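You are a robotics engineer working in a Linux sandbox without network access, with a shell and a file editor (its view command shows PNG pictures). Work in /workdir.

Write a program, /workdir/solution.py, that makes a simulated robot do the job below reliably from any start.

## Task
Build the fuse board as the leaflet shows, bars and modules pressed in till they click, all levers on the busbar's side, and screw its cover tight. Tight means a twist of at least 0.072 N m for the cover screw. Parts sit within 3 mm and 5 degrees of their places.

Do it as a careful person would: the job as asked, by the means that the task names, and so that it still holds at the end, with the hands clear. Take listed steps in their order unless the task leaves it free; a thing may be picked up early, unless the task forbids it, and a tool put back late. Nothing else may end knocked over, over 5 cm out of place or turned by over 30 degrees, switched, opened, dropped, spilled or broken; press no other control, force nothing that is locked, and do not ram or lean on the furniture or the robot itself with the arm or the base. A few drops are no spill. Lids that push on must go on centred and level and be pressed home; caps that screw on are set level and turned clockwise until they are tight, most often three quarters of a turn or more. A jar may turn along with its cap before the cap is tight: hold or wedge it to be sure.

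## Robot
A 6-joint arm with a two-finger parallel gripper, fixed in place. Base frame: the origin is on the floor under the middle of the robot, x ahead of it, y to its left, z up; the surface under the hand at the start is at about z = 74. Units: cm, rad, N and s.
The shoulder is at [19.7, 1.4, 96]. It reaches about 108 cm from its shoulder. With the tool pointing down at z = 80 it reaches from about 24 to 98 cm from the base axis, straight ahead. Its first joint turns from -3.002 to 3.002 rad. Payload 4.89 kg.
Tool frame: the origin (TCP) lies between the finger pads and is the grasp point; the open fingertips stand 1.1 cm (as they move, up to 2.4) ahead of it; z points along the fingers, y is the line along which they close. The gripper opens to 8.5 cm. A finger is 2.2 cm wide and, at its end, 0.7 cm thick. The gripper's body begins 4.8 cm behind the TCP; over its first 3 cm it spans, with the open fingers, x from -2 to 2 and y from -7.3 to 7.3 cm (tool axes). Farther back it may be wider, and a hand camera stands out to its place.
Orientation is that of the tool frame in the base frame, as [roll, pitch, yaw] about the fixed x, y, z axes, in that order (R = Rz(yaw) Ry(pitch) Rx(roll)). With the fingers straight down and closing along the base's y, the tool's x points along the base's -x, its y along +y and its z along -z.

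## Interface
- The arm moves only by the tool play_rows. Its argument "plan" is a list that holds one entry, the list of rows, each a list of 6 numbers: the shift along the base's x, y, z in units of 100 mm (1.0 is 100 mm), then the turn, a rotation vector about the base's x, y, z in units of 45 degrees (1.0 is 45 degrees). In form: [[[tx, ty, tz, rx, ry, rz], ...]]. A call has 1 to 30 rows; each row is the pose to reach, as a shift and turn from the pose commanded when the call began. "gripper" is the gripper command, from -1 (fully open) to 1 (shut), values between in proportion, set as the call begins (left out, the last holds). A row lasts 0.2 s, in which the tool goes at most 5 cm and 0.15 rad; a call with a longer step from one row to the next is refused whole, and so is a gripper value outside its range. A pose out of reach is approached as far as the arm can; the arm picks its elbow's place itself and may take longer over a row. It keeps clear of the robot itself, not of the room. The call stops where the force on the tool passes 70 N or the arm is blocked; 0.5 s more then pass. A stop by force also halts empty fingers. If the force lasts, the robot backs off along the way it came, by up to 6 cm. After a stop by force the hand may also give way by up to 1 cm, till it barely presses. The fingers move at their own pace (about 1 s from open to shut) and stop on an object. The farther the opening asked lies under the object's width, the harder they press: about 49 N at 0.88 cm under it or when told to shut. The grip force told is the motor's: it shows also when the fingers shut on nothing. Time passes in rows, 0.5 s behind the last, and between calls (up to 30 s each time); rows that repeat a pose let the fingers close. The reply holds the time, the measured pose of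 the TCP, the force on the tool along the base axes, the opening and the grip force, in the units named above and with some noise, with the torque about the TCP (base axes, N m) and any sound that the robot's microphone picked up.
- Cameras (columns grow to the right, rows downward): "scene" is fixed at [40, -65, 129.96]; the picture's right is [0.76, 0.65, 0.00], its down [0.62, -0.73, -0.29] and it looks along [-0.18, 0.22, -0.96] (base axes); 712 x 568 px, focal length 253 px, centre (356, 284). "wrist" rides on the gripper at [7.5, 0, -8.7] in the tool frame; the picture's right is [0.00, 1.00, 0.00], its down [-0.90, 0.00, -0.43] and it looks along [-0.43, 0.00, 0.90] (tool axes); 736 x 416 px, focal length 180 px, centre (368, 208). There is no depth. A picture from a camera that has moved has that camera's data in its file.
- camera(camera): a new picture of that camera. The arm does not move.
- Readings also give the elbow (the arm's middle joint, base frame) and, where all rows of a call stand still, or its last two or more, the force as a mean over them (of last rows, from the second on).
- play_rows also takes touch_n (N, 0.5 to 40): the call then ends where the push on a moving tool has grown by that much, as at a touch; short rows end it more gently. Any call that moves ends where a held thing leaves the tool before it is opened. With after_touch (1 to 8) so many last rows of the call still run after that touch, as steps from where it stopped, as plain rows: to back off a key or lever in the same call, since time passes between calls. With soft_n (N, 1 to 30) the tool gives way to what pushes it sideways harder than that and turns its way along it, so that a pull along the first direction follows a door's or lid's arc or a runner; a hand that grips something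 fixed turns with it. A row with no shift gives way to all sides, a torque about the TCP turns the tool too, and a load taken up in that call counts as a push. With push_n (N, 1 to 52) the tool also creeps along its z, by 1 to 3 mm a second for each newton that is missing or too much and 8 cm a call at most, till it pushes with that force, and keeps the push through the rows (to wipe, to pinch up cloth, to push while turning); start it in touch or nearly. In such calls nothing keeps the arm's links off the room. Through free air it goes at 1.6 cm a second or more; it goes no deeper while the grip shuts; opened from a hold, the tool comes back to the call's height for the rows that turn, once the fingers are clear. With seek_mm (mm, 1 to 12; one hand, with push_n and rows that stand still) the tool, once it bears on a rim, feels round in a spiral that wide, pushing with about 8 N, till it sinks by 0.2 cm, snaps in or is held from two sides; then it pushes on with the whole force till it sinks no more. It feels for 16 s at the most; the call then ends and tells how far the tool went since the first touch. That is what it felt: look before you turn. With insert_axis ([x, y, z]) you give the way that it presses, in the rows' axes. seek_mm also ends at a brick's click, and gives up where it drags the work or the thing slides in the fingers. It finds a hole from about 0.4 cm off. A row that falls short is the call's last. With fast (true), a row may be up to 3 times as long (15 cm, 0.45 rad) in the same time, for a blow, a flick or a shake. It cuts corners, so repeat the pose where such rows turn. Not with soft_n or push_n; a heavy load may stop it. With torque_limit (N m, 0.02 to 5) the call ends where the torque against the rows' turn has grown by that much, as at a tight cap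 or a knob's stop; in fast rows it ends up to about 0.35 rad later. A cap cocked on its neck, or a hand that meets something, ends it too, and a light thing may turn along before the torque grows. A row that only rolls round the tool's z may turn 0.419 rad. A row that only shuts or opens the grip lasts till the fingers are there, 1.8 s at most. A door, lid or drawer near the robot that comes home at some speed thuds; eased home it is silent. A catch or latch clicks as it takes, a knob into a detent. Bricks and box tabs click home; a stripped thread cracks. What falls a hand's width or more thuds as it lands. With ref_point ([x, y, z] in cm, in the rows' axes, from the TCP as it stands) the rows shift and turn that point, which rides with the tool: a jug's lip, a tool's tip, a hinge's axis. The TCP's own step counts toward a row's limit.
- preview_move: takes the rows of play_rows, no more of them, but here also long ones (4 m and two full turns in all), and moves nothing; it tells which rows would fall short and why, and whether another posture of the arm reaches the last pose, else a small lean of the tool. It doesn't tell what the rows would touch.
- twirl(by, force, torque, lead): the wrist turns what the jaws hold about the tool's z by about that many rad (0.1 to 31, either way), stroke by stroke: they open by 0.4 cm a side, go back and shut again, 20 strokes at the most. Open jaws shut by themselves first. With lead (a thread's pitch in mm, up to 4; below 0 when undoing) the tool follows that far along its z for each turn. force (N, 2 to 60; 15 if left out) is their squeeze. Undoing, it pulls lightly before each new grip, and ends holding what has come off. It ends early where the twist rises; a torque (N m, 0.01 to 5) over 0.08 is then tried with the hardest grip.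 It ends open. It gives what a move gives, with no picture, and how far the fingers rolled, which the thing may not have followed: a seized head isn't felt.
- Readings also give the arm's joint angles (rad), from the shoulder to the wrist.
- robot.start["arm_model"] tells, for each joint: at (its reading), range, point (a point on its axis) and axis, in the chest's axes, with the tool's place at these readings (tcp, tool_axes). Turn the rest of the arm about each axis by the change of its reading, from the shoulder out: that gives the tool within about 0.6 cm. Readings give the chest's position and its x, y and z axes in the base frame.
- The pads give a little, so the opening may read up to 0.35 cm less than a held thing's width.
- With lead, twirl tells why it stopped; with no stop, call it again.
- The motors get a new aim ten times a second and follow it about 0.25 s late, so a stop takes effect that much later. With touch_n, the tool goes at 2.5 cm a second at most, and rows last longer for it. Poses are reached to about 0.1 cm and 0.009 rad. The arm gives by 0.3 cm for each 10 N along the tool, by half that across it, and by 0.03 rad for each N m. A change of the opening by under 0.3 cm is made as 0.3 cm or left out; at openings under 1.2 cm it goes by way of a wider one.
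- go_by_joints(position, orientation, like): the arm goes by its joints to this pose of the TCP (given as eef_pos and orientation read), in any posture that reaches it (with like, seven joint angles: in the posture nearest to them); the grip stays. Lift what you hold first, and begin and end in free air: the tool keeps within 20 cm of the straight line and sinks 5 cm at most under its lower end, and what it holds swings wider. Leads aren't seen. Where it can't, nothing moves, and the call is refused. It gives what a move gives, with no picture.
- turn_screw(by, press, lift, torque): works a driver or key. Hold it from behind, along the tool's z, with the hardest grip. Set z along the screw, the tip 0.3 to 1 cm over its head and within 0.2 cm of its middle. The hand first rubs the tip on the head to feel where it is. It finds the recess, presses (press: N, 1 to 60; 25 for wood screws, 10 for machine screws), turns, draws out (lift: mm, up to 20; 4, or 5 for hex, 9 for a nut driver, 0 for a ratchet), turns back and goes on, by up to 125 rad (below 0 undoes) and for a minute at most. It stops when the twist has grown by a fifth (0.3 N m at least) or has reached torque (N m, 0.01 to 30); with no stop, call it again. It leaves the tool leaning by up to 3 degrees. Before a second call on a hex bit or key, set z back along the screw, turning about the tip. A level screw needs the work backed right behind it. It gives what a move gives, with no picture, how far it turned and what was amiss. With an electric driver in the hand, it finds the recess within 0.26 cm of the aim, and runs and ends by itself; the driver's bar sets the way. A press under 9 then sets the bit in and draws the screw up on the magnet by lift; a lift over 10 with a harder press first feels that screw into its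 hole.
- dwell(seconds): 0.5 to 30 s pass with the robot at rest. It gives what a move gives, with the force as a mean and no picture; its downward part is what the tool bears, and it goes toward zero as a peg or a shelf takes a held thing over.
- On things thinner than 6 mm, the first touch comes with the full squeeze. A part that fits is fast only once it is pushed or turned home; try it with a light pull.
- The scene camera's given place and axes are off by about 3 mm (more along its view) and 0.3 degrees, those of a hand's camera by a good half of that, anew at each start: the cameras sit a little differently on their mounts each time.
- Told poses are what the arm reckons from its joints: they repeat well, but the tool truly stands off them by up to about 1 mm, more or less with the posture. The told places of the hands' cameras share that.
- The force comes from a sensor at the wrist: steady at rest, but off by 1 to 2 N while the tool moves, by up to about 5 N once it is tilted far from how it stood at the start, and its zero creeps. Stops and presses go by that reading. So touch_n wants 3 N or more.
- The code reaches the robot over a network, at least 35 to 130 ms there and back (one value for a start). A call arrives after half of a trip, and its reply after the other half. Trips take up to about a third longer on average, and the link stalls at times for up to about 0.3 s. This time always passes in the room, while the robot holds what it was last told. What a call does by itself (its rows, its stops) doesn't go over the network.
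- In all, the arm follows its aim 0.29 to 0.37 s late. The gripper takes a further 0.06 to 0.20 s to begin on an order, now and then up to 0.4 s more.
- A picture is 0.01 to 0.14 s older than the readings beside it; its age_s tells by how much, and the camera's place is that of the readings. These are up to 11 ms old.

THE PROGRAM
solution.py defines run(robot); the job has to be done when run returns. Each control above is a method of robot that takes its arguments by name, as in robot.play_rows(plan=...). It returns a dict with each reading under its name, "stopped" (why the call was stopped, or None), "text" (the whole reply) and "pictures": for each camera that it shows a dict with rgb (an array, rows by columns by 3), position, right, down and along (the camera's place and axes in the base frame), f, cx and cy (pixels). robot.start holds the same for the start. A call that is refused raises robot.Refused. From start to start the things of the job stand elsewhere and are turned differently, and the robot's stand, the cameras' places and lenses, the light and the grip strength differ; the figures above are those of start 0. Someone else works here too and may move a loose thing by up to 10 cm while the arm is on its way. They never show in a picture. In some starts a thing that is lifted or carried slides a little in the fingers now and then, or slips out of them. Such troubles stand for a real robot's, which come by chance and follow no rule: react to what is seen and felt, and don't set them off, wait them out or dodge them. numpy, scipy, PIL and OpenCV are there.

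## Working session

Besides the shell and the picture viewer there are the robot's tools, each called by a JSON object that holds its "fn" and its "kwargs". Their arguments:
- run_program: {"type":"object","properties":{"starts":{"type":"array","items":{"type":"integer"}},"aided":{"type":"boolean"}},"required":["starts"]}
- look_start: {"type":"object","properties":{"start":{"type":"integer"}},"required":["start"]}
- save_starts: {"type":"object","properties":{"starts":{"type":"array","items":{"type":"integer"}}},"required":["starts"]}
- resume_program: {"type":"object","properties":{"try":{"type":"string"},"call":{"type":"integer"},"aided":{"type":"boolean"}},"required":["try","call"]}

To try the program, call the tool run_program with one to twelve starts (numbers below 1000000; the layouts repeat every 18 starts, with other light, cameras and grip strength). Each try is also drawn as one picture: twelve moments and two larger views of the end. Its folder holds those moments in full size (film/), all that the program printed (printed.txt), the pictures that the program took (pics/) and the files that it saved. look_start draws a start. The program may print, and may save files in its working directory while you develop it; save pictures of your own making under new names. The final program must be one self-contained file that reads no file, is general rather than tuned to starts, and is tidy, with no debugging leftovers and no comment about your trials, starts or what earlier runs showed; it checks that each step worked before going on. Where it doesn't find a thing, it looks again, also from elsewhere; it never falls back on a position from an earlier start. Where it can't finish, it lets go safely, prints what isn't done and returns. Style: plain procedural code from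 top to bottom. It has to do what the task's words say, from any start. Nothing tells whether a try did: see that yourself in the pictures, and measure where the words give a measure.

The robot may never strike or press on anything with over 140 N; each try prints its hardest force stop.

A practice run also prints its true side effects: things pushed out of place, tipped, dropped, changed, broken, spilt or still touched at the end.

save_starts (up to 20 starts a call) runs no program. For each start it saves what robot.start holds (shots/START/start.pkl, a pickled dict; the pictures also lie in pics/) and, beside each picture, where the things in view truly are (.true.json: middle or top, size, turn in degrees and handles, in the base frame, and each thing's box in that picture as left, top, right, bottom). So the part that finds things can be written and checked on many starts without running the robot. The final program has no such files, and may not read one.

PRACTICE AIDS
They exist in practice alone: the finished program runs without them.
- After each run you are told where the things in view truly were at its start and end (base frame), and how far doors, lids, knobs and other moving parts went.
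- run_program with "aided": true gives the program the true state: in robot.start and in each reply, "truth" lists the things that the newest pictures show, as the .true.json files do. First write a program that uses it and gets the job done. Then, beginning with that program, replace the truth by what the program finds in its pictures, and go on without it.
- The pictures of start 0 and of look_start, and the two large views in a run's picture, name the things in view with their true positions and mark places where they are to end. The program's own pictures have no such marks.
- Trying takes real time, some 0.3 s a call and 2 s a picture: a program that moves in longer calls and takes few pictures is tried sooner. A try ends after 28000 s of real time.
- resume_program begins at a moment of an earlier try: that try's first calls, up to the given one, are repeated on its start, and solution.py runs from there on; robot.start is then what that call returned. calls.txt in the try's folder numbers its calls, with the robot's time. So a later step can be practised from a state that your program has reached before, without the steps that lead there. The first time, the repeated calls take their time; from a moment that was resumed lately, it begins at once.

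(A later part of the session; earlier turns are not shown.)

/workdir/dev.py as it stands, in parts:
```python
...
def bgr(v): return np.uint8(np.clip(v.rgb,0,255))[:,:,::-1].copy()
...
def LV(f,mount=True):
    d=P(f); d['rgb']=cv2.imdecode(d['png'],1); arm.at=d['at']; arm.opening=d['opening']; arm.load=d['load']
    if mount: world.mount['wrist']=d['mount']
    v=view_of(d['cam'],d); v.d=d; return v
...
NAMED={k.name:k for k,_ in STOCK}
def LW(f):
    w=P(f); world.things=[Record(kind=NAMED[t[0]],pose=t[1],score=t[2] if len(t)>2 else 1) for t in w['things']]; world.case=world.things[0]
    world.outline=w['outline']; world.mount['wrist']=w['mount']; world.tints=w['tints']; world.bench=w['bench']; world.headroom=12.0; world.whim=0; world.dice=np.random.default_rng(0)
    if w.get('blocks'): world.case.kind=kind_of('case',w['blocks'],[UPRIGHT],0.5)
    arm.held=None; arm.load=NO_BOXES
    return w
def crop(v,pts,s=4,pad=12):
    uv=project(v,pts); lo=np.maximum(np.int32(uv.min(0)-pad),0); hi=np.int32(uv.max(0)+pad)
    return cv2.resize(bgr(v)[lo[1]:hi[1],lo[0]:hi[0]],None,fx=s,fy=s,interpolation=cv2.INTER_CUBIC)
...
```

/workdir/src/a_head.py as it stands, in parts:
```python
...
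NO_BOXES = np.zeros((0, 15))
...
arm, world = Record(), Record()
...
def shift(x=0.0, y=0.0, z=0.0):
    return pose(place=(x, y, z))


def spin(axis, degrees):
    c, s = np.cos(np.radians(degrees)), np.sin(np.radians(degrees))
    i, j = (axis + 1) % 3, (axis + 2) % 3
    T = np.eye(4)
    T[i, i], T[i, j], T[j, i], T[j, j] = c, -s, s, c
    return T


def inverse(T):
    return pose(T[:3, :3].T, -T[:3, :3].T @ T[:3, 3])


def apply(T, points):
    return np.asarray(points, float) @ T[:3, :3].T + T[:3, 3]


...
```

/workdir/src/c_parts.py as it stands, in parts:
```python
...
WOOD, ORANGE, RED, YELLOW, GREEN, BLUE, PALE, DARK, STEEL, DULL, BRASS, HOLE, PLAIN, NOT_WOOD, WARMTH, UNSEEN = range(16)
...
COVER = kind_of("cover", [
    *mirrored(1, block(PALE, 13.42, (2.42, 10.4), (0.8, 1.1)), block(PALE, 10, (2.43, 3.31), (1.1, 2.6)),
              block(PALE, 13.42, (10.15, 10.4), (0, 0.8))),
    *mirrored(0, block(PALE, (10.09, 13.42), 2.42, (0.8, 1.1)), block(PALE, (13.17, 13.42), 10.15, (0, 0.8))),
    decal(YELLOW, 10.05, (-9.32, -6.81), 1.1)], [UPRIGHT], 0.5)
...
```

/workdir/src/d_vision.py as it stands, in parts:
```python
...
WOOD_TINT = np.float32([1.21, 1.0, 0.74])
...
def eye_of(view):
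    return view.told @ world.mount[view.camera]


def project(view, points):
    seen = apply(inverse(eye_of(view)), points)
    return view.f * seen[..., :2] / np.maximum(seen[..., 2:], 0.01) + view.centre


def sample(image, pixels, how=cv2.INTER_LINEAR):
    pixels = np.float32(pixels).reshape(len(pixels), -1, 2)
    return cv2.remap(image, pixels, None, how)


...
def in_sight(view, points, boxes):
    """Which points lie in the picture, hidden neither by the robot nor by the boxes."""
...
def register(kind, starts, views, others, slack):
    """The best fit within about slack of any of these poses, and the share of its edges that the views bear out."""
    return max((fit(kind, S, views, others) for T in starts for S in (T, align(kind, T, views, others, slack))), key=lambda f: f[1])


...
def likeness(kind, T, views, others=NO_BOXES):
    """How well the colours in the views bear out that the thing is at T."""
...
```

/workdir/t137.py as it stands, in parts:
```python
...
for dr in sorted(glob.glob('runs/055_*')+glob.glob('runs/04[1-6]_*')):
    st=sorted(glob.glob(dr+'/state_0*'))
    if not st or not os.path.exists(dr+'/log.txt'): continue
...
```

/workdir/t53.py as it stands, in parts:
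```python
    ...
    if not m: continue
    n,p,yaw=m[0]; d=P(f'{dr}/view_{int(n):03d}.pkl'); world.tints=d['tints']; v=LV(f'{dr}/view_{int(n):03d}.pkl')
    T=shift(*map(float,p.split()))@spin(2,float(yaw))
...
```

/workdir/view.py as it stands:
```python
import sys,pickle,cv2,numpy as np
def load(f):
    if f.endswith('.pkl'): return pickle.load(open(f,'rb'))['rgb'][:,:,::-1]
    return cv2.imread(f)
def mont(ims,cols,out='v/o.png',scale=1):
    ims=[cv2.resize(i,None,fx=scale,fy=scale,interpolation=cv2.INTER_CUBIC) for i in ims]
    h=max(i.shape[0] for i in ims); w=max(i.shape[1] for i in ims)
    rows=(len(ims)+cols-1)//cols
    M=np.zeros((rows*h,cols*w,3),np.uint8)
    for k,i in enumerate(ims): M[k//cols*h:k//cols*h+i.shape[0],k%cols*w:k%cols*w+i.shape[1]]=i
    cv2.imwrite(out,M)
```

```bash
cd /workdir && sed 's/  */ /g' runs/056_start188/log.txt | awk '$1<150' | cut -c1-150 | grep -v "find orange lever breaker \[\]" | head -60
```

```text
 12 find case [(0.27, [57.5, -45.5])]
 12 find cover [(0.15, [94.3, -21.1])]
 12 find leaflet [(0.39, [66.3, -58.9])]
 24 find case [(0.45, [57.5, -45.5])]
 39 find cover [(0.05, [87.6, -4.8])]
 39 find leaflet [(0.36, [65.8, -58.1])]
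 39 find screwdriver [(0.33, [70.0, -17.2])]
 39 find main switch [(0.46, [30.7, -45.9])]
 39 find earth leakage switch [(0.47, [22.2, -68.1])]
 39 find earth bar [(0.49, [22.2, -56.4])]
 39 find neutral bar [(0.41, [35.6, -40.8])]
 39 find green lever breaker [(0.42, [41.8, -74.5]), (0.34, [30.7, -63.1])]
 39 find blue lever breaker [(0.49, [41.4, -66.2]), (0.38, [43.2, -83.7])]
 39 find orange lever breaker [(0.35, [27.9, -67.4]), (0.34, [42.2, -57.3])]
 39 find busbar [(0.38, [46.6, -34.0])]
 39 find blanking module [(0.49, [78.4, -30.4])]
 39 find cable entry [(0.49, [69.0, -9.3]), (0.48, [65.2, -19.2])]
 39 find screw stand [(0.6, [74.1, -2.9])]
 39 find screw [(0.6, [66.4, -24.8]), (0.48, [58.7, -18.1])]
 41 confirm screw True view 18 [ 66.31 -24.72 74.42] yaw -20.0 up [-0.99 0. 0.17] 
 43 confirm screw True view 19 [ 58.68 -17.95 74.42] yaw 64.0 up [-0.99 0. 0.17] 
 68 find cover []
 135 find cover [(0.47, [94.9, -20.2])]
 137 find cover [(0.2, [95.0, -20.3])]
 137 confirm cover False view 66 [0. 0. 0.] yaw 0.0 up [0. 0. 1.] 
 137 seek_everywhere cover False
 137 survey DONE t 294 real 507 cpu 88 mem 507
 146 find case [(0.59, [57.6, -45.5])]
 146 album 4 True [0.7, 0.7] view 70 moved [-0. 0.02] 0.0 
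 148 find busbar [(0.76, [46.6, -34.0])]
 148 confirm busbar True view 71 [ 46.64 -34.01 74. ] yaw -123.4 up [0. 0. 1.] 
 148 neighbours [0.76, 0.77, 0.86] 
 148 plan busbar last True w 1.2 back [0. 0. 1.] open 2.1/2.1 to [ 54.59 -39.51 77.25] yaw -137.6 up [0. 0. 1.] q [-0.9 0.6 1.8 2.3 1.6 1.5]
```

```bash
cd /workdir && cat > t138.py <<'E'
from dev import *
dr=sys.argv[1]
w=LW(sorted(glob.glob(dr+'/state_0*'))[0]); arm.base=w['base']
ims=[]
for n in sys.argv[2:]:
    v=LV(f'{dr}/view_{int(n):03d}.pkl'); im=bgr(v)
    for nm,T in v.d['things']:
        if nm in('cover','case','screwdriver','screw'):
            pts=apply(T,NAMED[nm].points); ok=apply(inverse(eye_of(v)),pts)[:,2]>3
            for u in project(v,pts[ok]): cv2.circle(im,tuple(np.int32(np.clip(u,-9,999))),1,(255,0,255),-1)
    cv2.putText(im,n,(5,25),0,0.8,(0,255,0),2); ims.append(im[:416] if im.shape[0]==416 else cv2.resize(im,(736,416)))
ims+=[0*ims[0]]*(len(ims)%2)
cv2.imwrite('v/a.png',np.vstack([np.hstack(ims[i:i+2]) for i in range(0,len(ims),2)]))
E
python t138.py runs/056_start188 16 80
```

```text
(no output)
```

View /workdir/v/a.png

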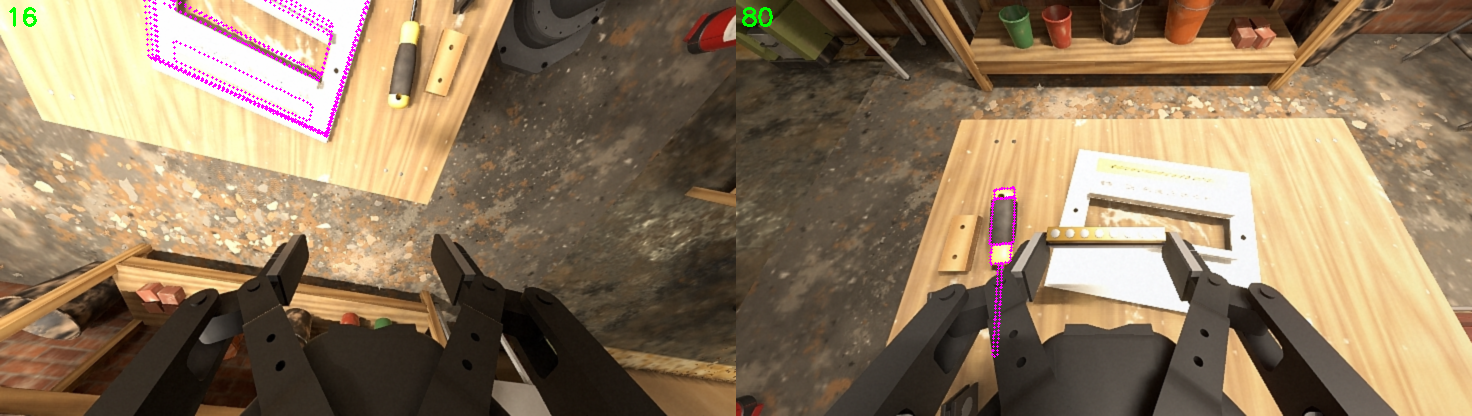

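```bash
cd /workdir && cat > t139.py <<'E'
from dev import *
dr='runs/056_start188'
w=LW(sorted(glob.glob(dr+'/state_0*'))[0]); arm.base=w['base']; world.things=[t for t in world.things]
T=shift(95.0,-20.3,74)@spin(2,125)
lab=apply(T,[(x,y,1.1) for x in np.arange(-9,9.1,1) for y in (-8.8,-8,-7.3)]); wh=apply(T,[(x,y,1.1) for x in np.arange(-9,9.1,1) for y in (8.8,8,7.3)]); wood=apply(T,[(x,13,0) for x in range(-9,10)])
print('balance',WOOD_TINT/np.median(world.tints['wrist'],0))
for n in (3,4,5,13,14,15,16,17,64,65,66):
    v=LV(f'{dr}/view_{n:03d}.pkl'); 
    if not in_sight(v,lab,NO_BOXES).all(): continue
    S,sh=register(COVER,[T],[v],NO_BOXES,1); S2,sh2=register(COVER,[T@spin(2,180)],[v],NO_BOXES,1)
    print(n,[np.median(sample(v.rgb,project(v,p))[:,0],0).round().tolist() for p in (lab,wh,wood)],'Y',sample(v.shades[YELLOW],project(v,lab)).mean().round(),'share',round(sh,2),round(sh2,2),'lik',round(likeness(COVER,S,[v]),2),round(likeness(COVER,S2,[v]),2))
E
python t139.py; grep -h "find cover" runs/05[56]_*/log.txt | sed 's/.*find cover//; s/, \[.*//; s/\[(//' | tr '\n' ' '
```

```text
balance [0.9471611 1.        1.1018234]
3 [[244.0, 244.0, 208.0], [245.0, 245.0, 247.0], [240.0, 206.0, 150.0]] Y 61.0 share 0.58 0.54 lik 0.51 0.13
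5 [[254.0, 254.0, 240.0], [70.0, 56.0, 41.0], [251.0, 219.0, 159.0]] Y 0.0 share 0.57 0.67 lik 0.1 0.1
15 [[254.0, 254.0, 241.0], [255.0, 255.0, 255.0], [254.0, 216.0, 153.0]] Y 12.0 share 0.69 0.68 lik 0.19 0.14
16 [[254.0, 254.0, 253.0], [0.0, 0.0, 0.0], [0.0, 0.0, 0.0]] Y 10.0 share 0.43 0.53 lik 0.17 0.14
66 [[254.0, 254.0, 242.0], [255.0, 255.0, 255.0], [254.0, 215.0, 146.0]] Y 30.0 share 0.68 0.66 lik 0.29 0.15
 0.32  0.52  0.62  0.66  0.79  0.36  0.51  0.78  0.52  0.58  0.77  0.37  0.56  0.81  0.44  0.52  0.64  0.47  0.8  0.81  0.49  0.48  0.77  0.37  0.49  0.7  0.5  0.74  0.78  0.32  0.54  0.75  0.62  0.77  0.8  0.43  0.75  0.44  0.59  0.81  0.49  0.6  0.73  0.44  0.57  0.71  0.18  0.23  0.39  0.39  0.53  0.61  0.78  0.36  0.61  0.7  0.15  0.05  []  0.47  0.2  0.46  0.51  0.7 
```

```bash
cd /workdir && grep -n "smears\|shun\|arm.barred" src/*.py | cut -c1-170; grep -n "def free_places" -A26 src/f_plan.py | head -60; grep -n "YELLOW\|\.colours" src/ee_stray.py | cut -c1-170
```

```text
src/b_arm.py:45:    barred = sum(abs(q - posture).max(-1) < 0.4 for posture in arm.barred)
src/b_arm.py:191:        arm.barred += [joints_for(T)]
src/e_world.py:172:    world.headroom, world.smears = 12.0, plan_view(world.views, STEEL, np.r_[arm.base[:2] + MAP_CORNER, world.bench], MAP_SIZE, 1.0)
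src/f_plan.py:69:def spots_for(thing, shun):
src/f_plan.py:70:    """The roomiest free places on the bench, away from a point to shun if there is one, and a cost for each. A screw is best seen on clean wood."""
src/f_plan.py:76:    cost += (thing.kind is SCREW) * np.minimum(30 * cv2.blur(world.smears, (5, 5)), 2)
src/f_plan.py:78:    if shun is not None:
src/f_plan.py:79:        cost[np.hypot(x - shun[0], y - shun[1]) < 18] = np.inf
src/f_plan.py:108:def plan(thing, goals=(), fitting=False, shun=None, without=None):
src/f_plan.py:110:    Without goals, any free place away from the point to shun will do. Gives None if there is no way."""
src/f_plan.py:114:    rows += [(spot @ spin(2, yaw) @ rest, usable[k], price) for spot, price in spots_for(thing, shun)
src/g_moves.py:194:            transfer = plan(part, shun=place)
src/z_run.py:9:    arm.robot, arm.heard, arm.barred = robot, "", []
7:LOOKS_LIKE = {PALE: [PLAIN], STEEL: [PLAIN, STEEL], DULL: [PLAIN, STEEL], BRASS: [BRASS, WOOD, YELLOW, PLAIN], ORANGE: [ORANGE, RED]}
21:    colours = kind.colours[::-1][apart[:, ::-1].argmin(1)]
90:    for colour in set(skin.colours):
113:        layers = np.hstack([np.tile(skin.colours, (len(turns), 1)), slants[:, skin.axes]])
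210:    for twins in ({MAIN_SWITCH: RED, LEAKAGE_SWITCH: YELLOW}, {ORANGE_BREAKER: ORANGE, BLUE_BREAKER: BLUE, GREEN_BREAKER: GREEN}):
```

```bash
cd /workdir && grep -n "TROUBLE" runs/056_start181/log.txt | grep "install\|tighten" | cut -c1-100 | head; a=$(grep "DONE blanking" runs/056_start181/log.txt | awk '{print $1}'); ./lg 056_start181 $a $((a+330)) 140 | grep -v "touch" | head -70
```

```text
314: 849  install TROUBLE the fingers did not get down beside the cover
359: 974  install TROUBLE the cover did not go into its place
466:1250  tighten TROUBLE the screwdriver found no screw in the hole
508:1353  tighten TROUBLE the screwdriver found no screw in the hole
570:1475  tighten TROUBLE the fingers missed the screw
614:1564  tighten TROUBLE the fingers missed the screw
711:1742  tighten TROUBLE the fingers missed the screw
828:1960  tighten TROUBLE the fingers missed the screw
898:2089  tighten TROUBLE the fingers missed the screw
943:2160  tighten TROUBLE there is no way to take the screw
 829 install DONE blanking module t 1730 real 1594 cpu 171 mem 498
 838 album 4 True [0.65, 0.65] view 142 moved [ 0.02 -0. ] 0.1 
 841 confirm cover True view 143 [ 87.17 -13.12 74. ] yaw -134.9 up [0. 0. 1.] 
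 841 plan cover last True w 6.62 back [0. 0. 1.] open 8.2/8.2 to [ 58.68 -36.38 80.6 ] yaw 144.8 up [0. 0. 1.] q [-0.8 0.5 1.7 2.2 1.6 -0.2]
 844 refit cover True 0.83 view 144 moved [0.03 0.04] 0.0 
 849 pick TROUBLE the fingers did not get down beside the cover
 849 install TROUBLE the fingers did not get down beside the cover
 850 recover done
 852 album 1 True [0.7, 0.7] view 145 moved [-0.02 -0.01] 0.0 
 854 confirm cover True view 146 [88.73 -9.33 74. ] yaw -134.6 up [0. 0. 1.] 
 854 plan cover last True w 6.62 back [0. 0. 1.] open 8.2/8.2 to [ 58.66 -36.39 80.6 ] yaw 144.9 up [0. 0. 1.] q [-0.8 0.5 1.7 2.2 1.6 -0.2]
 857 refit cover True 0.55 view 147 moved [-0.01 -0.01] 0.0 
 864 pick cover w 6.8 grip 49.7
 866 grip [0.51, 0.58] view 148 changed [-0.07 -0.03 0. ] 0.0 
 866 refit case True 0.63 view 148 moved [0.04 0.03] 0.1 
 874 tap 2.70 at [ 0.07 -0.07 9.3 ] F [ 0.6 0.6 -6.3]
 877 tap 2.70 at [-0.01 -0.16 9.3 ] F [ 0.9 1.2 -6.6]
 880 tap 2.66 at [0.01 0.11 9.26] F [ 0.1 1. -3.6]
 883 tap 2.62 at [ 0.1 -0.09 9.22] F [ 1.3 0.9 -4.4]
 886 tap 2.67 at [0.11 0.08 9.27] F [ 0.2 1.5 -5.9]
 889 tap 2.69 at [-0.03 -0.03 9.29] F [ 0.3 0.5 -6.3]
 974 seat TROUBLE the cover did not go into its place
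 974 install TROUBLE the cover did not go into its place
 977 grip [0.14, 0.58] view 149 changed [ 0.03 0.04 -0.02] 6.0 
 986 recover done
 988 album 1 True [0.71, 0.71] view 150 moved [-0.04 -0.02] 0.1 
 990 confirm cover True view 151 [90.99 -6.97 74. ] yaw -134.7 up [0. 0. 1.] 
 990 plan cover last True w 6.62 back [0. 0. 1.] open 8.2/8.2 to [ 58.66 -36.38 80.6 ] yaw 144.8 up [0. 0. 1.] q [-0.8 0.5 1.7 2.2 1.6 -0.2]
 993 refit cover True 0.81 view 152 moved [ 0.04 -0. ] 0.0 
1000 pick cover w 6.8 grip 49.6
1002 grip [0.26, 0.71] view 153 changed [-0.09 -0.07 0.14] 0.1 
1002 refit case True 0.73 view 153 moved [0.05 0.01] 0.0 
1008 tap 0.00 at [ 0.04 -0.06 6.6 ] F [ 1.1 1.6 -4.4]
1009 seat cover h 0.00 off [ 0.05 -0.06]
1013 install DONE cover t 2046 real 1855 cpu 186 mem 498
1022 album 4 True [0.58, 0.58] view 157 moved [-0.03 0.07] 0.0 
1024 confirm screw True view 158 [61.16 -7.47 74.42] yaw -124.0 up [-0.99 0. 0.17] 
1024 plan screw last False w 0.8 back [-0.99 -0. 0.17] open 2.4/2.4 to [ 32.7 -55.52 74.42] yaw -120.0 up [-0.99 0. 0.17] q [-1.3 0.6 1.8 2.
1027 refit screw True 0.58 view 159 moved [0. 0.] 0.0 
1036 pick screw w 0.92 grip 38.2
1038 grip [] view 160 changed [0. 0. 0.] 0.0 
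1049 confirm screw True view 161 [ 32.67 -55.58 74.42] yaw -120.0 up [-0.99 0. 0.17] 
1049 plan screw last True w 0.8 back [-0.28 -0. 0.96] open 2.4/1.4 to [ 49.11 -29.56 82.7 ] yaw 24.8 up [0. 0. 1.] q [-1. 0.3 2.2 2.5 1.3 -1
1052 refit screw True 0.58 view 162 moved [0. 0.] 0.0 
1061 pick screw w 0.88 grip 38.6
1064 grip [] view 163 changed [0. 0. 0.] 0.0 
1064 refit case True 0.62 view 163 moved [0.01 0.03] 0.1 
1070 tap 0.17 at [ 1.166e+01 -1.000e-02 8.870e+00] F [ 1.7 1.5 -0.2]
1071 . [ 47.89 -30.13 85.26] F [ 1.4 1.2 -1.4] w 0.4 stopped in row 2: the held thing left the tool; the commanded pose is now the measured 
1071 seat TROUBLE the screw slipped
1086 head_height 0.93
1086 set_screw DONE screw t 2210 real 1969 cpu 193 mem 515
1095 album 4 True [0.57, 0.57] view 167 moved [-0.01 -0.02] 0.0 
1097 confirm screw True view 168 [88.49 10.64 74.42] yaw 64.0 up [-0.99 0. 0.17] 
1097 plan screw last False w 0.8 back [-0.99 -0. 0.17] open 2.4/2.4 to [ 32.7 -55.52 74.42] yaw -120.0 up [-0.99 0. 0.17] q [-1.3 0.6 1.8 2.
1100 refit screw True 0.43 view 169 moved [0. 0.] 0.0 
1109 pick screw w 0.88 grip 37.1
1112 grip [0.43] view 170 changed [0. 0. 0.] 0.0 
1122 confirm screw True view 171 [ 32.67 -55.64 74.42] yaw -116.0 up [-0.99 0. 0.17] 
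1122 plan screw last True w 0.8 back [-0.28 -0. 0.96] open 2.4/1.4 to [ 68.23 -43.03 82.7 ] yaw -155.2 up [0. 0. 1.] q [-0.7 0.9 1.1 1.8 1.8
1125 refit screw True 0.43 view 172 moved [0. 0.] 0.0 
1134 pick screw w 0.88 grip 37.3
1136 grip [] view 173 changed [0. 0. 0.] 0.0 
1136 refit case True 0.45 view 173 moved [ 0.03 -0.02] 0.1 
1140 tap -0.32 at [-11.78 -0.03 8.38] F [ 0. 1.1 -0.9]
1141 seat screw h -0.31 off [-0.07 -0.02]
1156 head_height 0.87
1156 set_screw DONE screw t 2375 real 2078 cpu 200 mem 515
```

```bash
cd /workdir && ./lg 056_start181 1157 1480 130 | grep -v "touch\|grip \[\|find_tip\|refit screw\|  *\. " | head -90
```

```text
1165 album 4 True [0.6, 0.6] view 177 moved [-0.02 0.05] 0.1 
1167 album 1 True [0.73, 0.73] view 178 moved [-0.02 -0.06] 0.1 
1169 confirm screwdriver True view 179 [70.36 -8.18 74.54] yaw 43.5 up [-1. 0. 0.05] 
1169 plan screwdriver last False w 3.26 back [-1. 0. 0.] open 4.9/4.9 to [83.67 0.97 74.54] yaw -105.0 up [-1. 0. 0.05] q [-0.3 0.
1179 pick screwdriver w 3.35 grip 43.9
1192 confirm screwdriver True view 182 [83.58 0.94 74.54] yaw -105.2 up [-1. 0. 0.05] 
1192 plan screwdriver last True w 3.26 back [-0.52 0. 0.86] open 4.9/4.9 to [ 62.56 -30.75 84.7 ] yaw -35.0 up [0. 0. 1.] q [-0.7 
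1202 pick screwdriver w 3.35 grip 45.7
1204 album 1 True [0.65, 0.65] view 184 moved [-0.01 0.06] 0.2 
1236 swivel tip [ 0.11 0.09 18.02] lean 0.4 len 16.58 w 3.28 view 184
1241 screw turned 5.655 twist -0.05 tip [11.49 -0.32 8.09] None real 2319
1244 screw turned 0.052 twist 0.01 tip [11.53 -0.06 7. ] the twist has grown real 2349
1250 drive TROUBLE the screwdriver found no screw in the hole
1250 tighten TROUBLE the screwdriver found no screw in the hole
1263 recover done
1265 album 1 True [0.82, 0.82] view 185 moved [ 0.04 -0.05] 0.2 
1267 album 1 True [0.76, 0.76] view 186 moved [ 0. -0.] 0.0 
1278 head_height 0.93
1278 set_screw DONE screw t 2770 real 2408 cpu 212 mem 515
1280 album 1 True [0.76, 0.76] view 187 moved [-0.03 0. ] 0.0 
1291 head_height 0.90
1291 set_screw DONE screw t 2798 real 2425 cpu 213 mem 515
1293 confirm screwdriver True view 188 [83.56 0.82 74.54] yaw -106.5 up [-1. 0. 0.05] 
1293 plan screwdriver last True w 3.26 back [-0.52 0. 0.86] open 4.9/4.9 to [ 62.57 -30.75 84.7 ] yaw -35.1 up [0. 0. 1.] q [-0.7 
1303 pick screwdriver w 3.35 grip 41.3
1305 album 1 True [0.66, 0.66] view 190 moved [-0.01 0.03] 0.0 
1342 swivel tip [ 0.17 -0.09 18.12] lean 0.6 len 16.67 w 3.2 view 190
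1347 screw turned 0.0 twist 0.06 tip [1.152e+01 1.000e-02 6.810e+00] the twist has grown real 2565
1353 drive TROUBLE the screwdriver found no screw in the hole
1353 tighten TROUBLE the screwdriver found no screw in the hole
1366 recover done
1368 album 1 True [0.79, 0.79] view 191 moved [-3.02 -2.75] 11.5 
1370 album 1 True [0.75, 0.75] view 192 moved [-0.01 0.01] 0.0 
1381 head_height 0.00
1390 album 4 True [0.64, 0.64] view 196 moved [ 0.04 -0.01] 0.0 
1390 any 1 screw case 4 score 0.48 [ -9.5 -22.8 0.3] tilt 77 
1392 confirm screw False view 197 [ 55.61 -39.03 84. ] yaw 156.4 up [0. 0. 1.] 
1392 any 2 screw case 4 score 0.36 [-10.1 -27.6 3.7] tilt 42 
1392 find_again screw True astray True [-10.1 -27.6 3.7] tilt 42
1398 confirm screw False view 200 [ 75.55 -17.84 78.15] yaw 179.5 up [-0.67 -0. 0.74] 
1406 any 3 screw bench 4 score 0.47 [ -9.7 -23. 0.2] tilt 86 
1408 confirm screw False view 205 [ 75.55 -17.84 78.15] yaw 179.5 up [-0.67 -0. 0.74] 
1408 any 4 screw bench 4 score 0.42 [-20.9 -42.4 0.2] tilt 81 
1410 confirm screw False view 206 [ 75.55 -17.84 78.15] yaw 179.5 up [-0.67 -0. 0.74] 
1410 any 5 screw bench 4 score 0.37 [-15.7 -27.8 0.2] tilt 83 
1412 confirm screw False view 207 [ 75.55 -17.84 78.15] yaw 179.5 up [-0.67 -0. 0.74] 
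1412 any 6 screw bench 4 score 0.32 [ -0.8 -34.7 0.5] tilt 48 
1414 confirm screw False view 208 [ 75.55 -17.84 78.15] yaw 179.5 up [-0.67 -0. 0.74] 
1423 album 4 True [0.64, 0.64] view 212 moved [-0.01 -0. ] 0.0 
1423 any 7 screw case 4 score 0.41 [ -9.4 -22.8 0.2] tilt 73 
1425 confirm screw False view 213 [ 75.55 -17.84 78.15] yaw 179.5 up [-0.67 -0. 0.74] 
1425 any 8 screw case 4 score 0.38 [-10. -28.1 3.2] tilt 82 
1425 find_again screw True astray True [-10. -28.1 3.2] tilt 82
1432 nudge screw cost 3.0 by [2.8 2.8]
1432 rescue screw done astray True
1438 confirm screw False view 216 [ 72.38 -19.36 77.45] yaw -88.4 up [-0.99 0. 0.14] 
1440 confirm screw False view 217 [ 72.38 -19.36 77.45] yaw -88.4 up [-0.99 0. 0.14] 
1448 any 9 screw bench 4 score 0.55 [ -9.7 -22.9 0.1] tilt 77 
1450 confirm screw False view 222 [ 72.38 -19.36 77.45] yaw -88.4 up [-0.99 0. 0.14] 
1450 any 10 screw bench 4 score 0.39 [ -0.8 -34.8 0.4] tilt 50 
1452 confirm screw False view 223 [ 72.38 -19.36 77.45] yaw -88.4 up [-0.99 0. 0.14] 
1452 any 11 screw bench 4 score 0.34 [-15.6 -27.7 0.2] tilt 76 
1454 confirm screw False view 224 [ 72.38 -19.36 77.45] yaw -88.4 up [-0.99 0. 0.14] 
1454 any 12 screw bench 4 score 0.19 [ -8.8 -23.2 2.3] tilt 82 
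1463 album 4 True [0.61, 0.61] view 228 moved [ 0.02 -0.01] 0.0 
1463 any 13 screw case 4 score 0.42 [ -9.5 -22.8 0.3] tilt 99 
1465 confirm screw False view 229 [ 72.38 -19.36 77.45] yaw -88.4 up [-0.99 0. 0.14] 
1465 any 14 screw case 4 score 0.37 [-10. -28.4 3.6] tilt 68 
1465 find_again screw True astray True [-10. -28.4 3.6] tilt 68
1475 pinch TROUBLE the fingers missed the screw
1475 rescue TROUBLE the fingers missed the screw
1475 set_screw TROUBLE the fingers missed the screw
1475 tighten TROUBLE the fingers missed the screw
```

```bash
cd /workdir && sed 's/  */ /g' runs/056_start181/log.txt | awk '$1>=845 && $1<=873' | cut -c1-200 | grep -v "find \|neigh"; python t138.py runs/056_start181 144 146 148 149
```

```text
 849 touch 0.73 over aim; z 3.78 F [ 0.7 0.7 -0.8]
 849 pick TROUBLE the fingers did not get down beside the cover
 849 install TROUBLE the fingers did not get down beside the cover
 850 recover done
 852 album 1 True [0.7, 0.7] view 145 moved [-0.02 -0.01] 0.0 
 854 confirm cover True view 146 [88.73 -9.33 74. ] yaw -134.6 up [0. 0. 1.] 
 854 plan cover last True w 6.62 back [0. 0. 1.] open 8.2/8.2 to [ 58.66 -36.39 80.6 ] yaw 144.9 up [0. 0. 1.] q [-0.8 0.5 1.7 2.2 1.6 -0.2]
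 857 refit cover True 0.55 view 147 moved [-0.01 -0.01] 0.0 
 864 pick cover w 6.8 grip 49.7
 866 grip [0.51, 0.58] view 148 changed [-0.07 -0.03 0. ] 0.0 
 866 refit case True 0.63 view 148 moved [0.04 0.03] 0.1 
 870 touch 1.24 over aim; z 12.45 F [ 0.6 1.2 -7.7]
```

View /workdir/v/a.png

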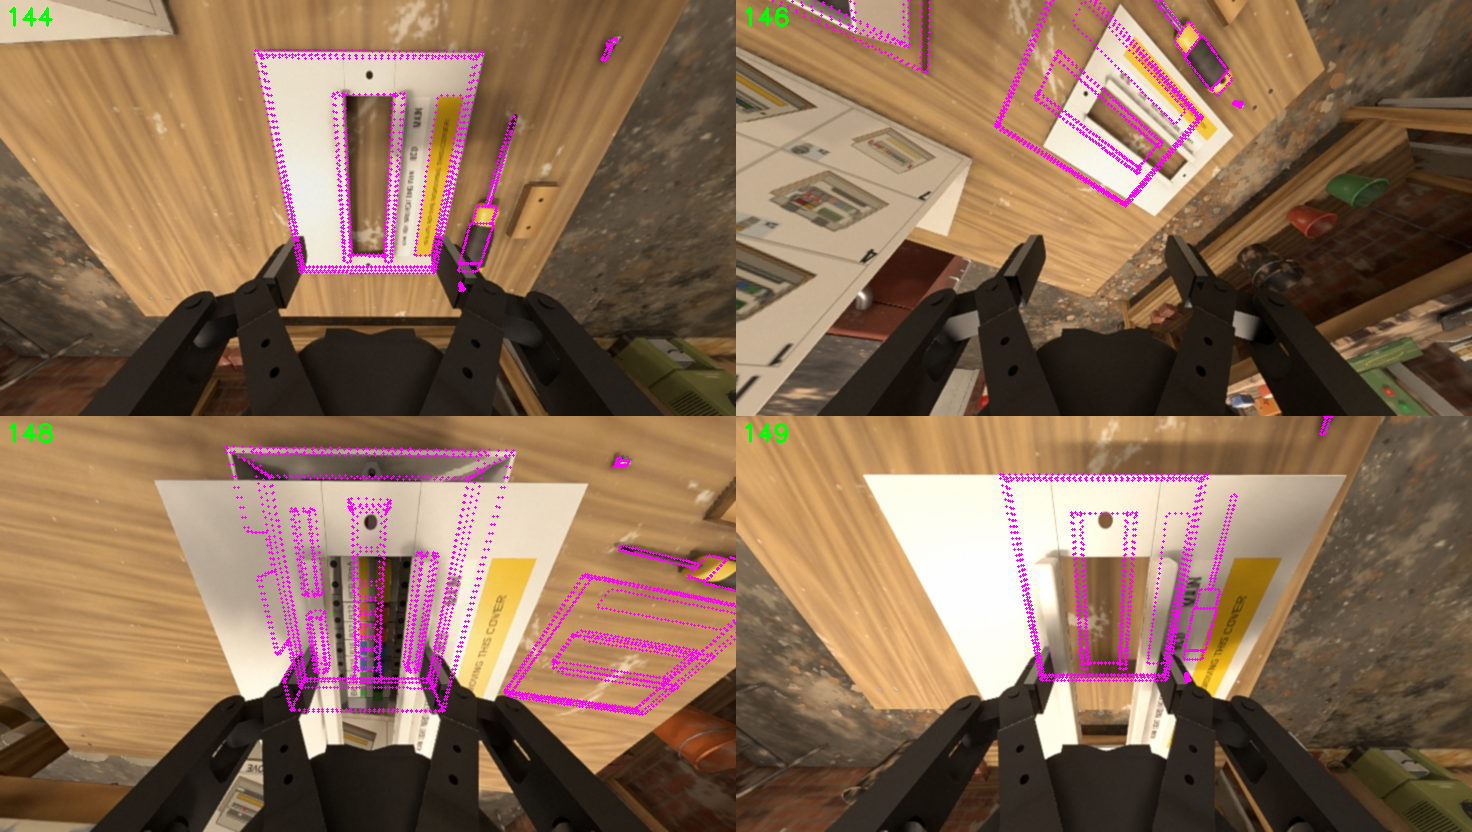

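```bash
cd /workdir && sed 's/  */ /g' runs/056_start181/log.txt | awk '($1>=1203 && $1<=1250) || ($1>=1304 && $1<=1368)' | cut -c1-170 | grep -v "find \|neigh"; ls runs/056_start181 | grep -v "view_\|any_\|state_"; ls runs/056_start181/film | head -20; sed -n '1242,1246p;1348,1349p' runs/056_start181/calls.txt | cut -c1-330
```

```text
1204 album 1 True [0.65, 0.65] view 184 moved [-0.01 0.06] 0.2 
1207 touch 2.62 over aim; z 25.21 F [ 1.6 3.2 -0.2]
1210 touch 2.63 over aim; z 24.93 F [2.5 4.7 2.2]
1213 touch 2.65 over aim; z 25.19 F [1.6 3.5 1.1]
1216 touch 2.55 over aim; z 25.14 F [2.2 3.1 1.4]
1217 find_tip tip [ 8.62 0.15 15.88] lean 30.9 len 16.81 w 3.35 view 184
1219 touch 2.51 over aim; z 25.76 F [1.8 4.1 1.1]
1226 touch 2.59 over aim; z 25.17 F [ 1.2 0.1 -1.2]
1229 touch 2.54 over aim; z 25.11 F [ 1.2 2.2 -0.7]
1232 touch 2.51 over aim; z 25.07 F [ 0.4 2.3 -1. ]
1235 touch 2.56 over aim; z 25.14 F [ 0.8 0.4 -2.2]
1236 find_tip tip [ 0.11 0.09 18.02] lean 0.4 len 16.58 w 3.28 view 184
1236 swivel tip [ 0.11 0.09 18.02] lean 0.4 len 16.58 w 3.28 view 184
1241 screw turned 5.655 twist -0.05 tip [11.49 -0.32 8.09] None real 2319
1244 . [ 49.16 -29.51 99.02] F [ 1.4 1.2 -0.2] w 3.24 the twist has grown []
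1244 screw turned 0.052 twist 0.01 tip [11.53 -0.06 7. ] the twist has grown real 2349
1249 touch 2.46 over aim; z 25.68 F [ 1. 1.4 -1.5]
1250 drive TROUBLE the screwdriver found no screw in the hole
1250 tighten TROUBLE the screwdriver found no screw in the hole
1305 album 1 True [0.66, 0.66] view 190 moved [-0.01 0.03] 0.0 
1308 touch 2.65 over aim; z 25.32 F [1.5 3.1 0. ]
1312 touch 2.62 over aim; z 25.0 F [2.1 4.7 1.7]
1315 touch 2.63 over aim; z 25.25 F [1.5 3.9 1. ]
1320 touch 2.63 over aim; z 25.3 F [1.7 2.9 1. ]
1321 find_tip tip [ 8.61 0.03 16.02] lean 30.6 len 16.93 w 3.35 view 190
1323 touch 2.47 over aim; z 25.85 F [1.7 3.9 1. ]
1330 touch 2.49 over aim; z 25.2 F [ 1. 0.9 -1.5]
1334 touch 2.5 over aim; z 25.21 F [1.2 2.5 0. ]
1337 touch 2.47 over aim; z 25.19 F [ 1.1 1.8 -0.6]
1341 touch 2.49 over aim; z 25.2 F [ 1.4 0.4 -0.7]
1342 find_tip tip [ 0.17 -0.09 18.12] lean 0.6 len 16.67 w 3.2 view 190
1342 swivel tip [ 0.17 -0.09 18.12] lean 0.6 len 16.67 w 3.2 view 190
1347 . [ 48.93 -29.56 98.92] F [ 2.5 2.1 -1. ] w 3.2 the twist has grown []
1347 screw turned 0.0 twist 0.06 tip [1.152e+01 1.000e-02 6.810e+00] the twist has grown real 2565
1352 touch 4.29 over aim; z 27.61 F [ 1.1 1.7 -1.3]
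1353 drive TROUBLE the screwdriver found no screw in the hole
1353 tighten TROUBLE the screwdriver found no screw in the hole
1357 touch 5.72 over aim; z 8.42 F [ 1.4 -1.2 -2.8]
1360 touch 0.73 over aim; z 2.63 F [ 1.6 -0.5 -2.5]
1366 recover done
1368 album 1 True [0.79, 0.79] view 191 moved [-3.02 -2.75] 11.5 
calls.txt
film
film.png
log.txt
pics
printed.txt
solution.py
00_0s.png
01_86s.png
02_331s.png
03_640s.png
04_1101s.png
05_1516s.png
06_2302s.png
07_3146s.png
08_3869s.png
09_4522s.png
10_5563s.png
11_6366s.png
1242 2669.5 s play_rows
1243 2683.9 s turn_screw
1244 2685.2 s play_rows
1245 2688.3 s play_rows
1246 2690.4 s play_rows
1348 2979.4 s play_rows
1349 2981.5 s play_rows
```

```bash
cd /workdir && cat > t140.py <<'E'
from dev import *
dr='runs/056_start181'
w=LW(sorted(glob.glob(dr+'/state_0*'))[-1]); arm.base=w['base']
ims=[]
for n in (174,175,176,177,185,186,191,192,193,194,195,196):
    v=LV(f'{dr}/view_{n:03d}.pkl'); C=[T for nm,T in v.d['things'] if nm=='case'][0]
    if n==191: C=[T for nm,T in LV(f'{dr}/view_192.pkl').d['things'] if nm=='case'][0]; v=LV(f'{dr}/view_191.pkl')
    c=crop(v,apply(C,[(11.7+a,b,7.7+c) for a in(-1.6,1.6) for b in(-1.6,1.6) for c in (0,1)]),6,2); c=cv2.resize(c,(200,200)); cv2.putText(c,str(n),(3,15),0,0.5,(0,0,255),1); ims.append(c)
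top=np.vstack([np.hstack(ims[:6]),np.hstack(ims[6:])])
b=[cv2.resize(bgr(LV(f'{dr}/view_{n:03d}.pkl')),(600,339)) for n in (192,197)]
cv2.imwrite('v/a.png',np.vstack([top,np.hstack(b)]))
E
python t140.py
```

```text
(no output)
```

View /workdir/v/a.png

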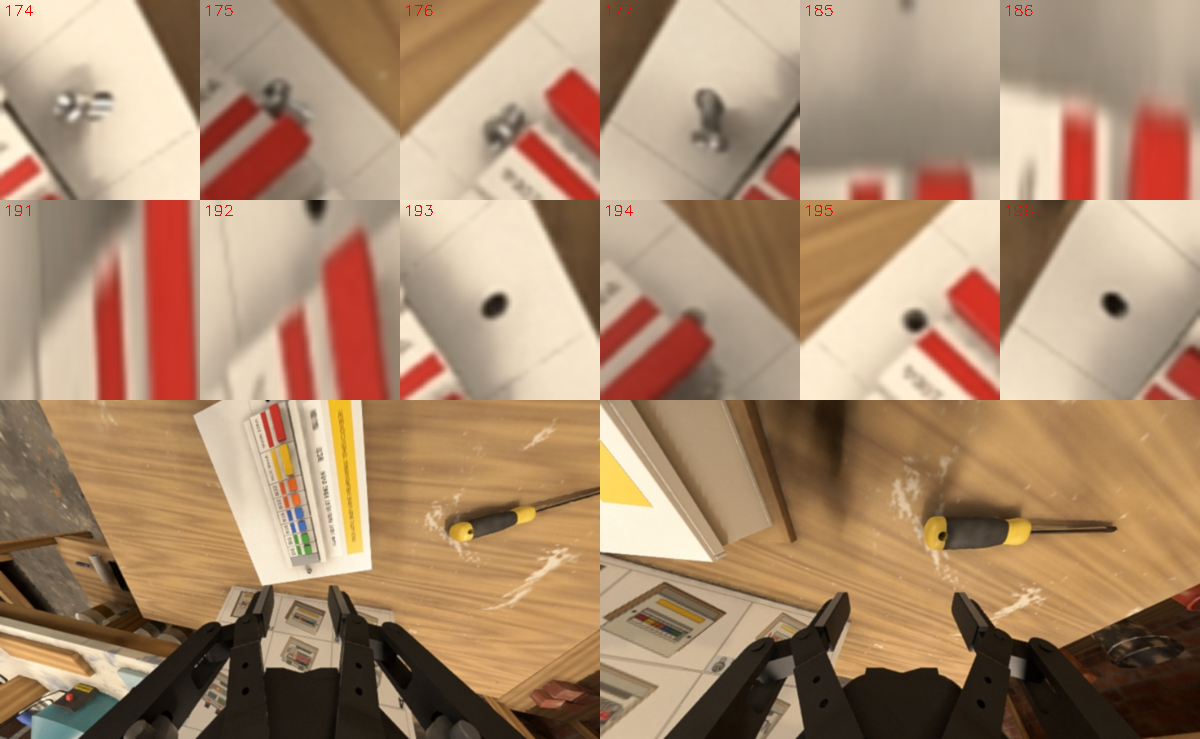

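```bash
cd /workdir && cat > t140.py <<'E'
from dev import *
dr=sys.argv[1]
w=LW(sorted(glob.glob(dr+'/state_0*'))[-1]); arm.base=w['base']
rows=[]
a=np.linspace(0,2*np.pi,24)
for sx in (11.7,-11.7):
    ims=[]
    for n in sys.argv[2:]:
        v=LV(f'{dr}/view_{int(n):03d}.pkl'); C=[T for nm,T in v.d['things'] if nm=='case'][0]
        c=project(v,apply(C,[(sx,0,8.1)]))[0]; s=10; lo=np.int32(c-13)
        im=cv2.resize(cv2.getRectSubPix(bgr(v),(26,26),tuple(lo+12.5)),None,fx=s,fy=s,interpolation=cv2.INTER_CUBIC)
        for r,z,col in ((0.4,8.52,(255,0,255)),(0.28,7.7,(0,255,0))):
            for u in project(v,apply(C,np.c_[sx+r*np.cos(a),r*np.sin(a),z+0*a])): cv2.circle(im,tuple(np.int32((u-lo+.5)*s)),1,col,-1)
        cv2.putText(im,str(n),(3,15),0,0.5,(0,0,255),1); ims.append(im)
    rows.append(np.hstack(ims))
cv2.imwrite('v/a.png',np.vstack(rows))
E
python t140.py runs/056_start181 174 175 176 177 178
```

```text
(no output)
```

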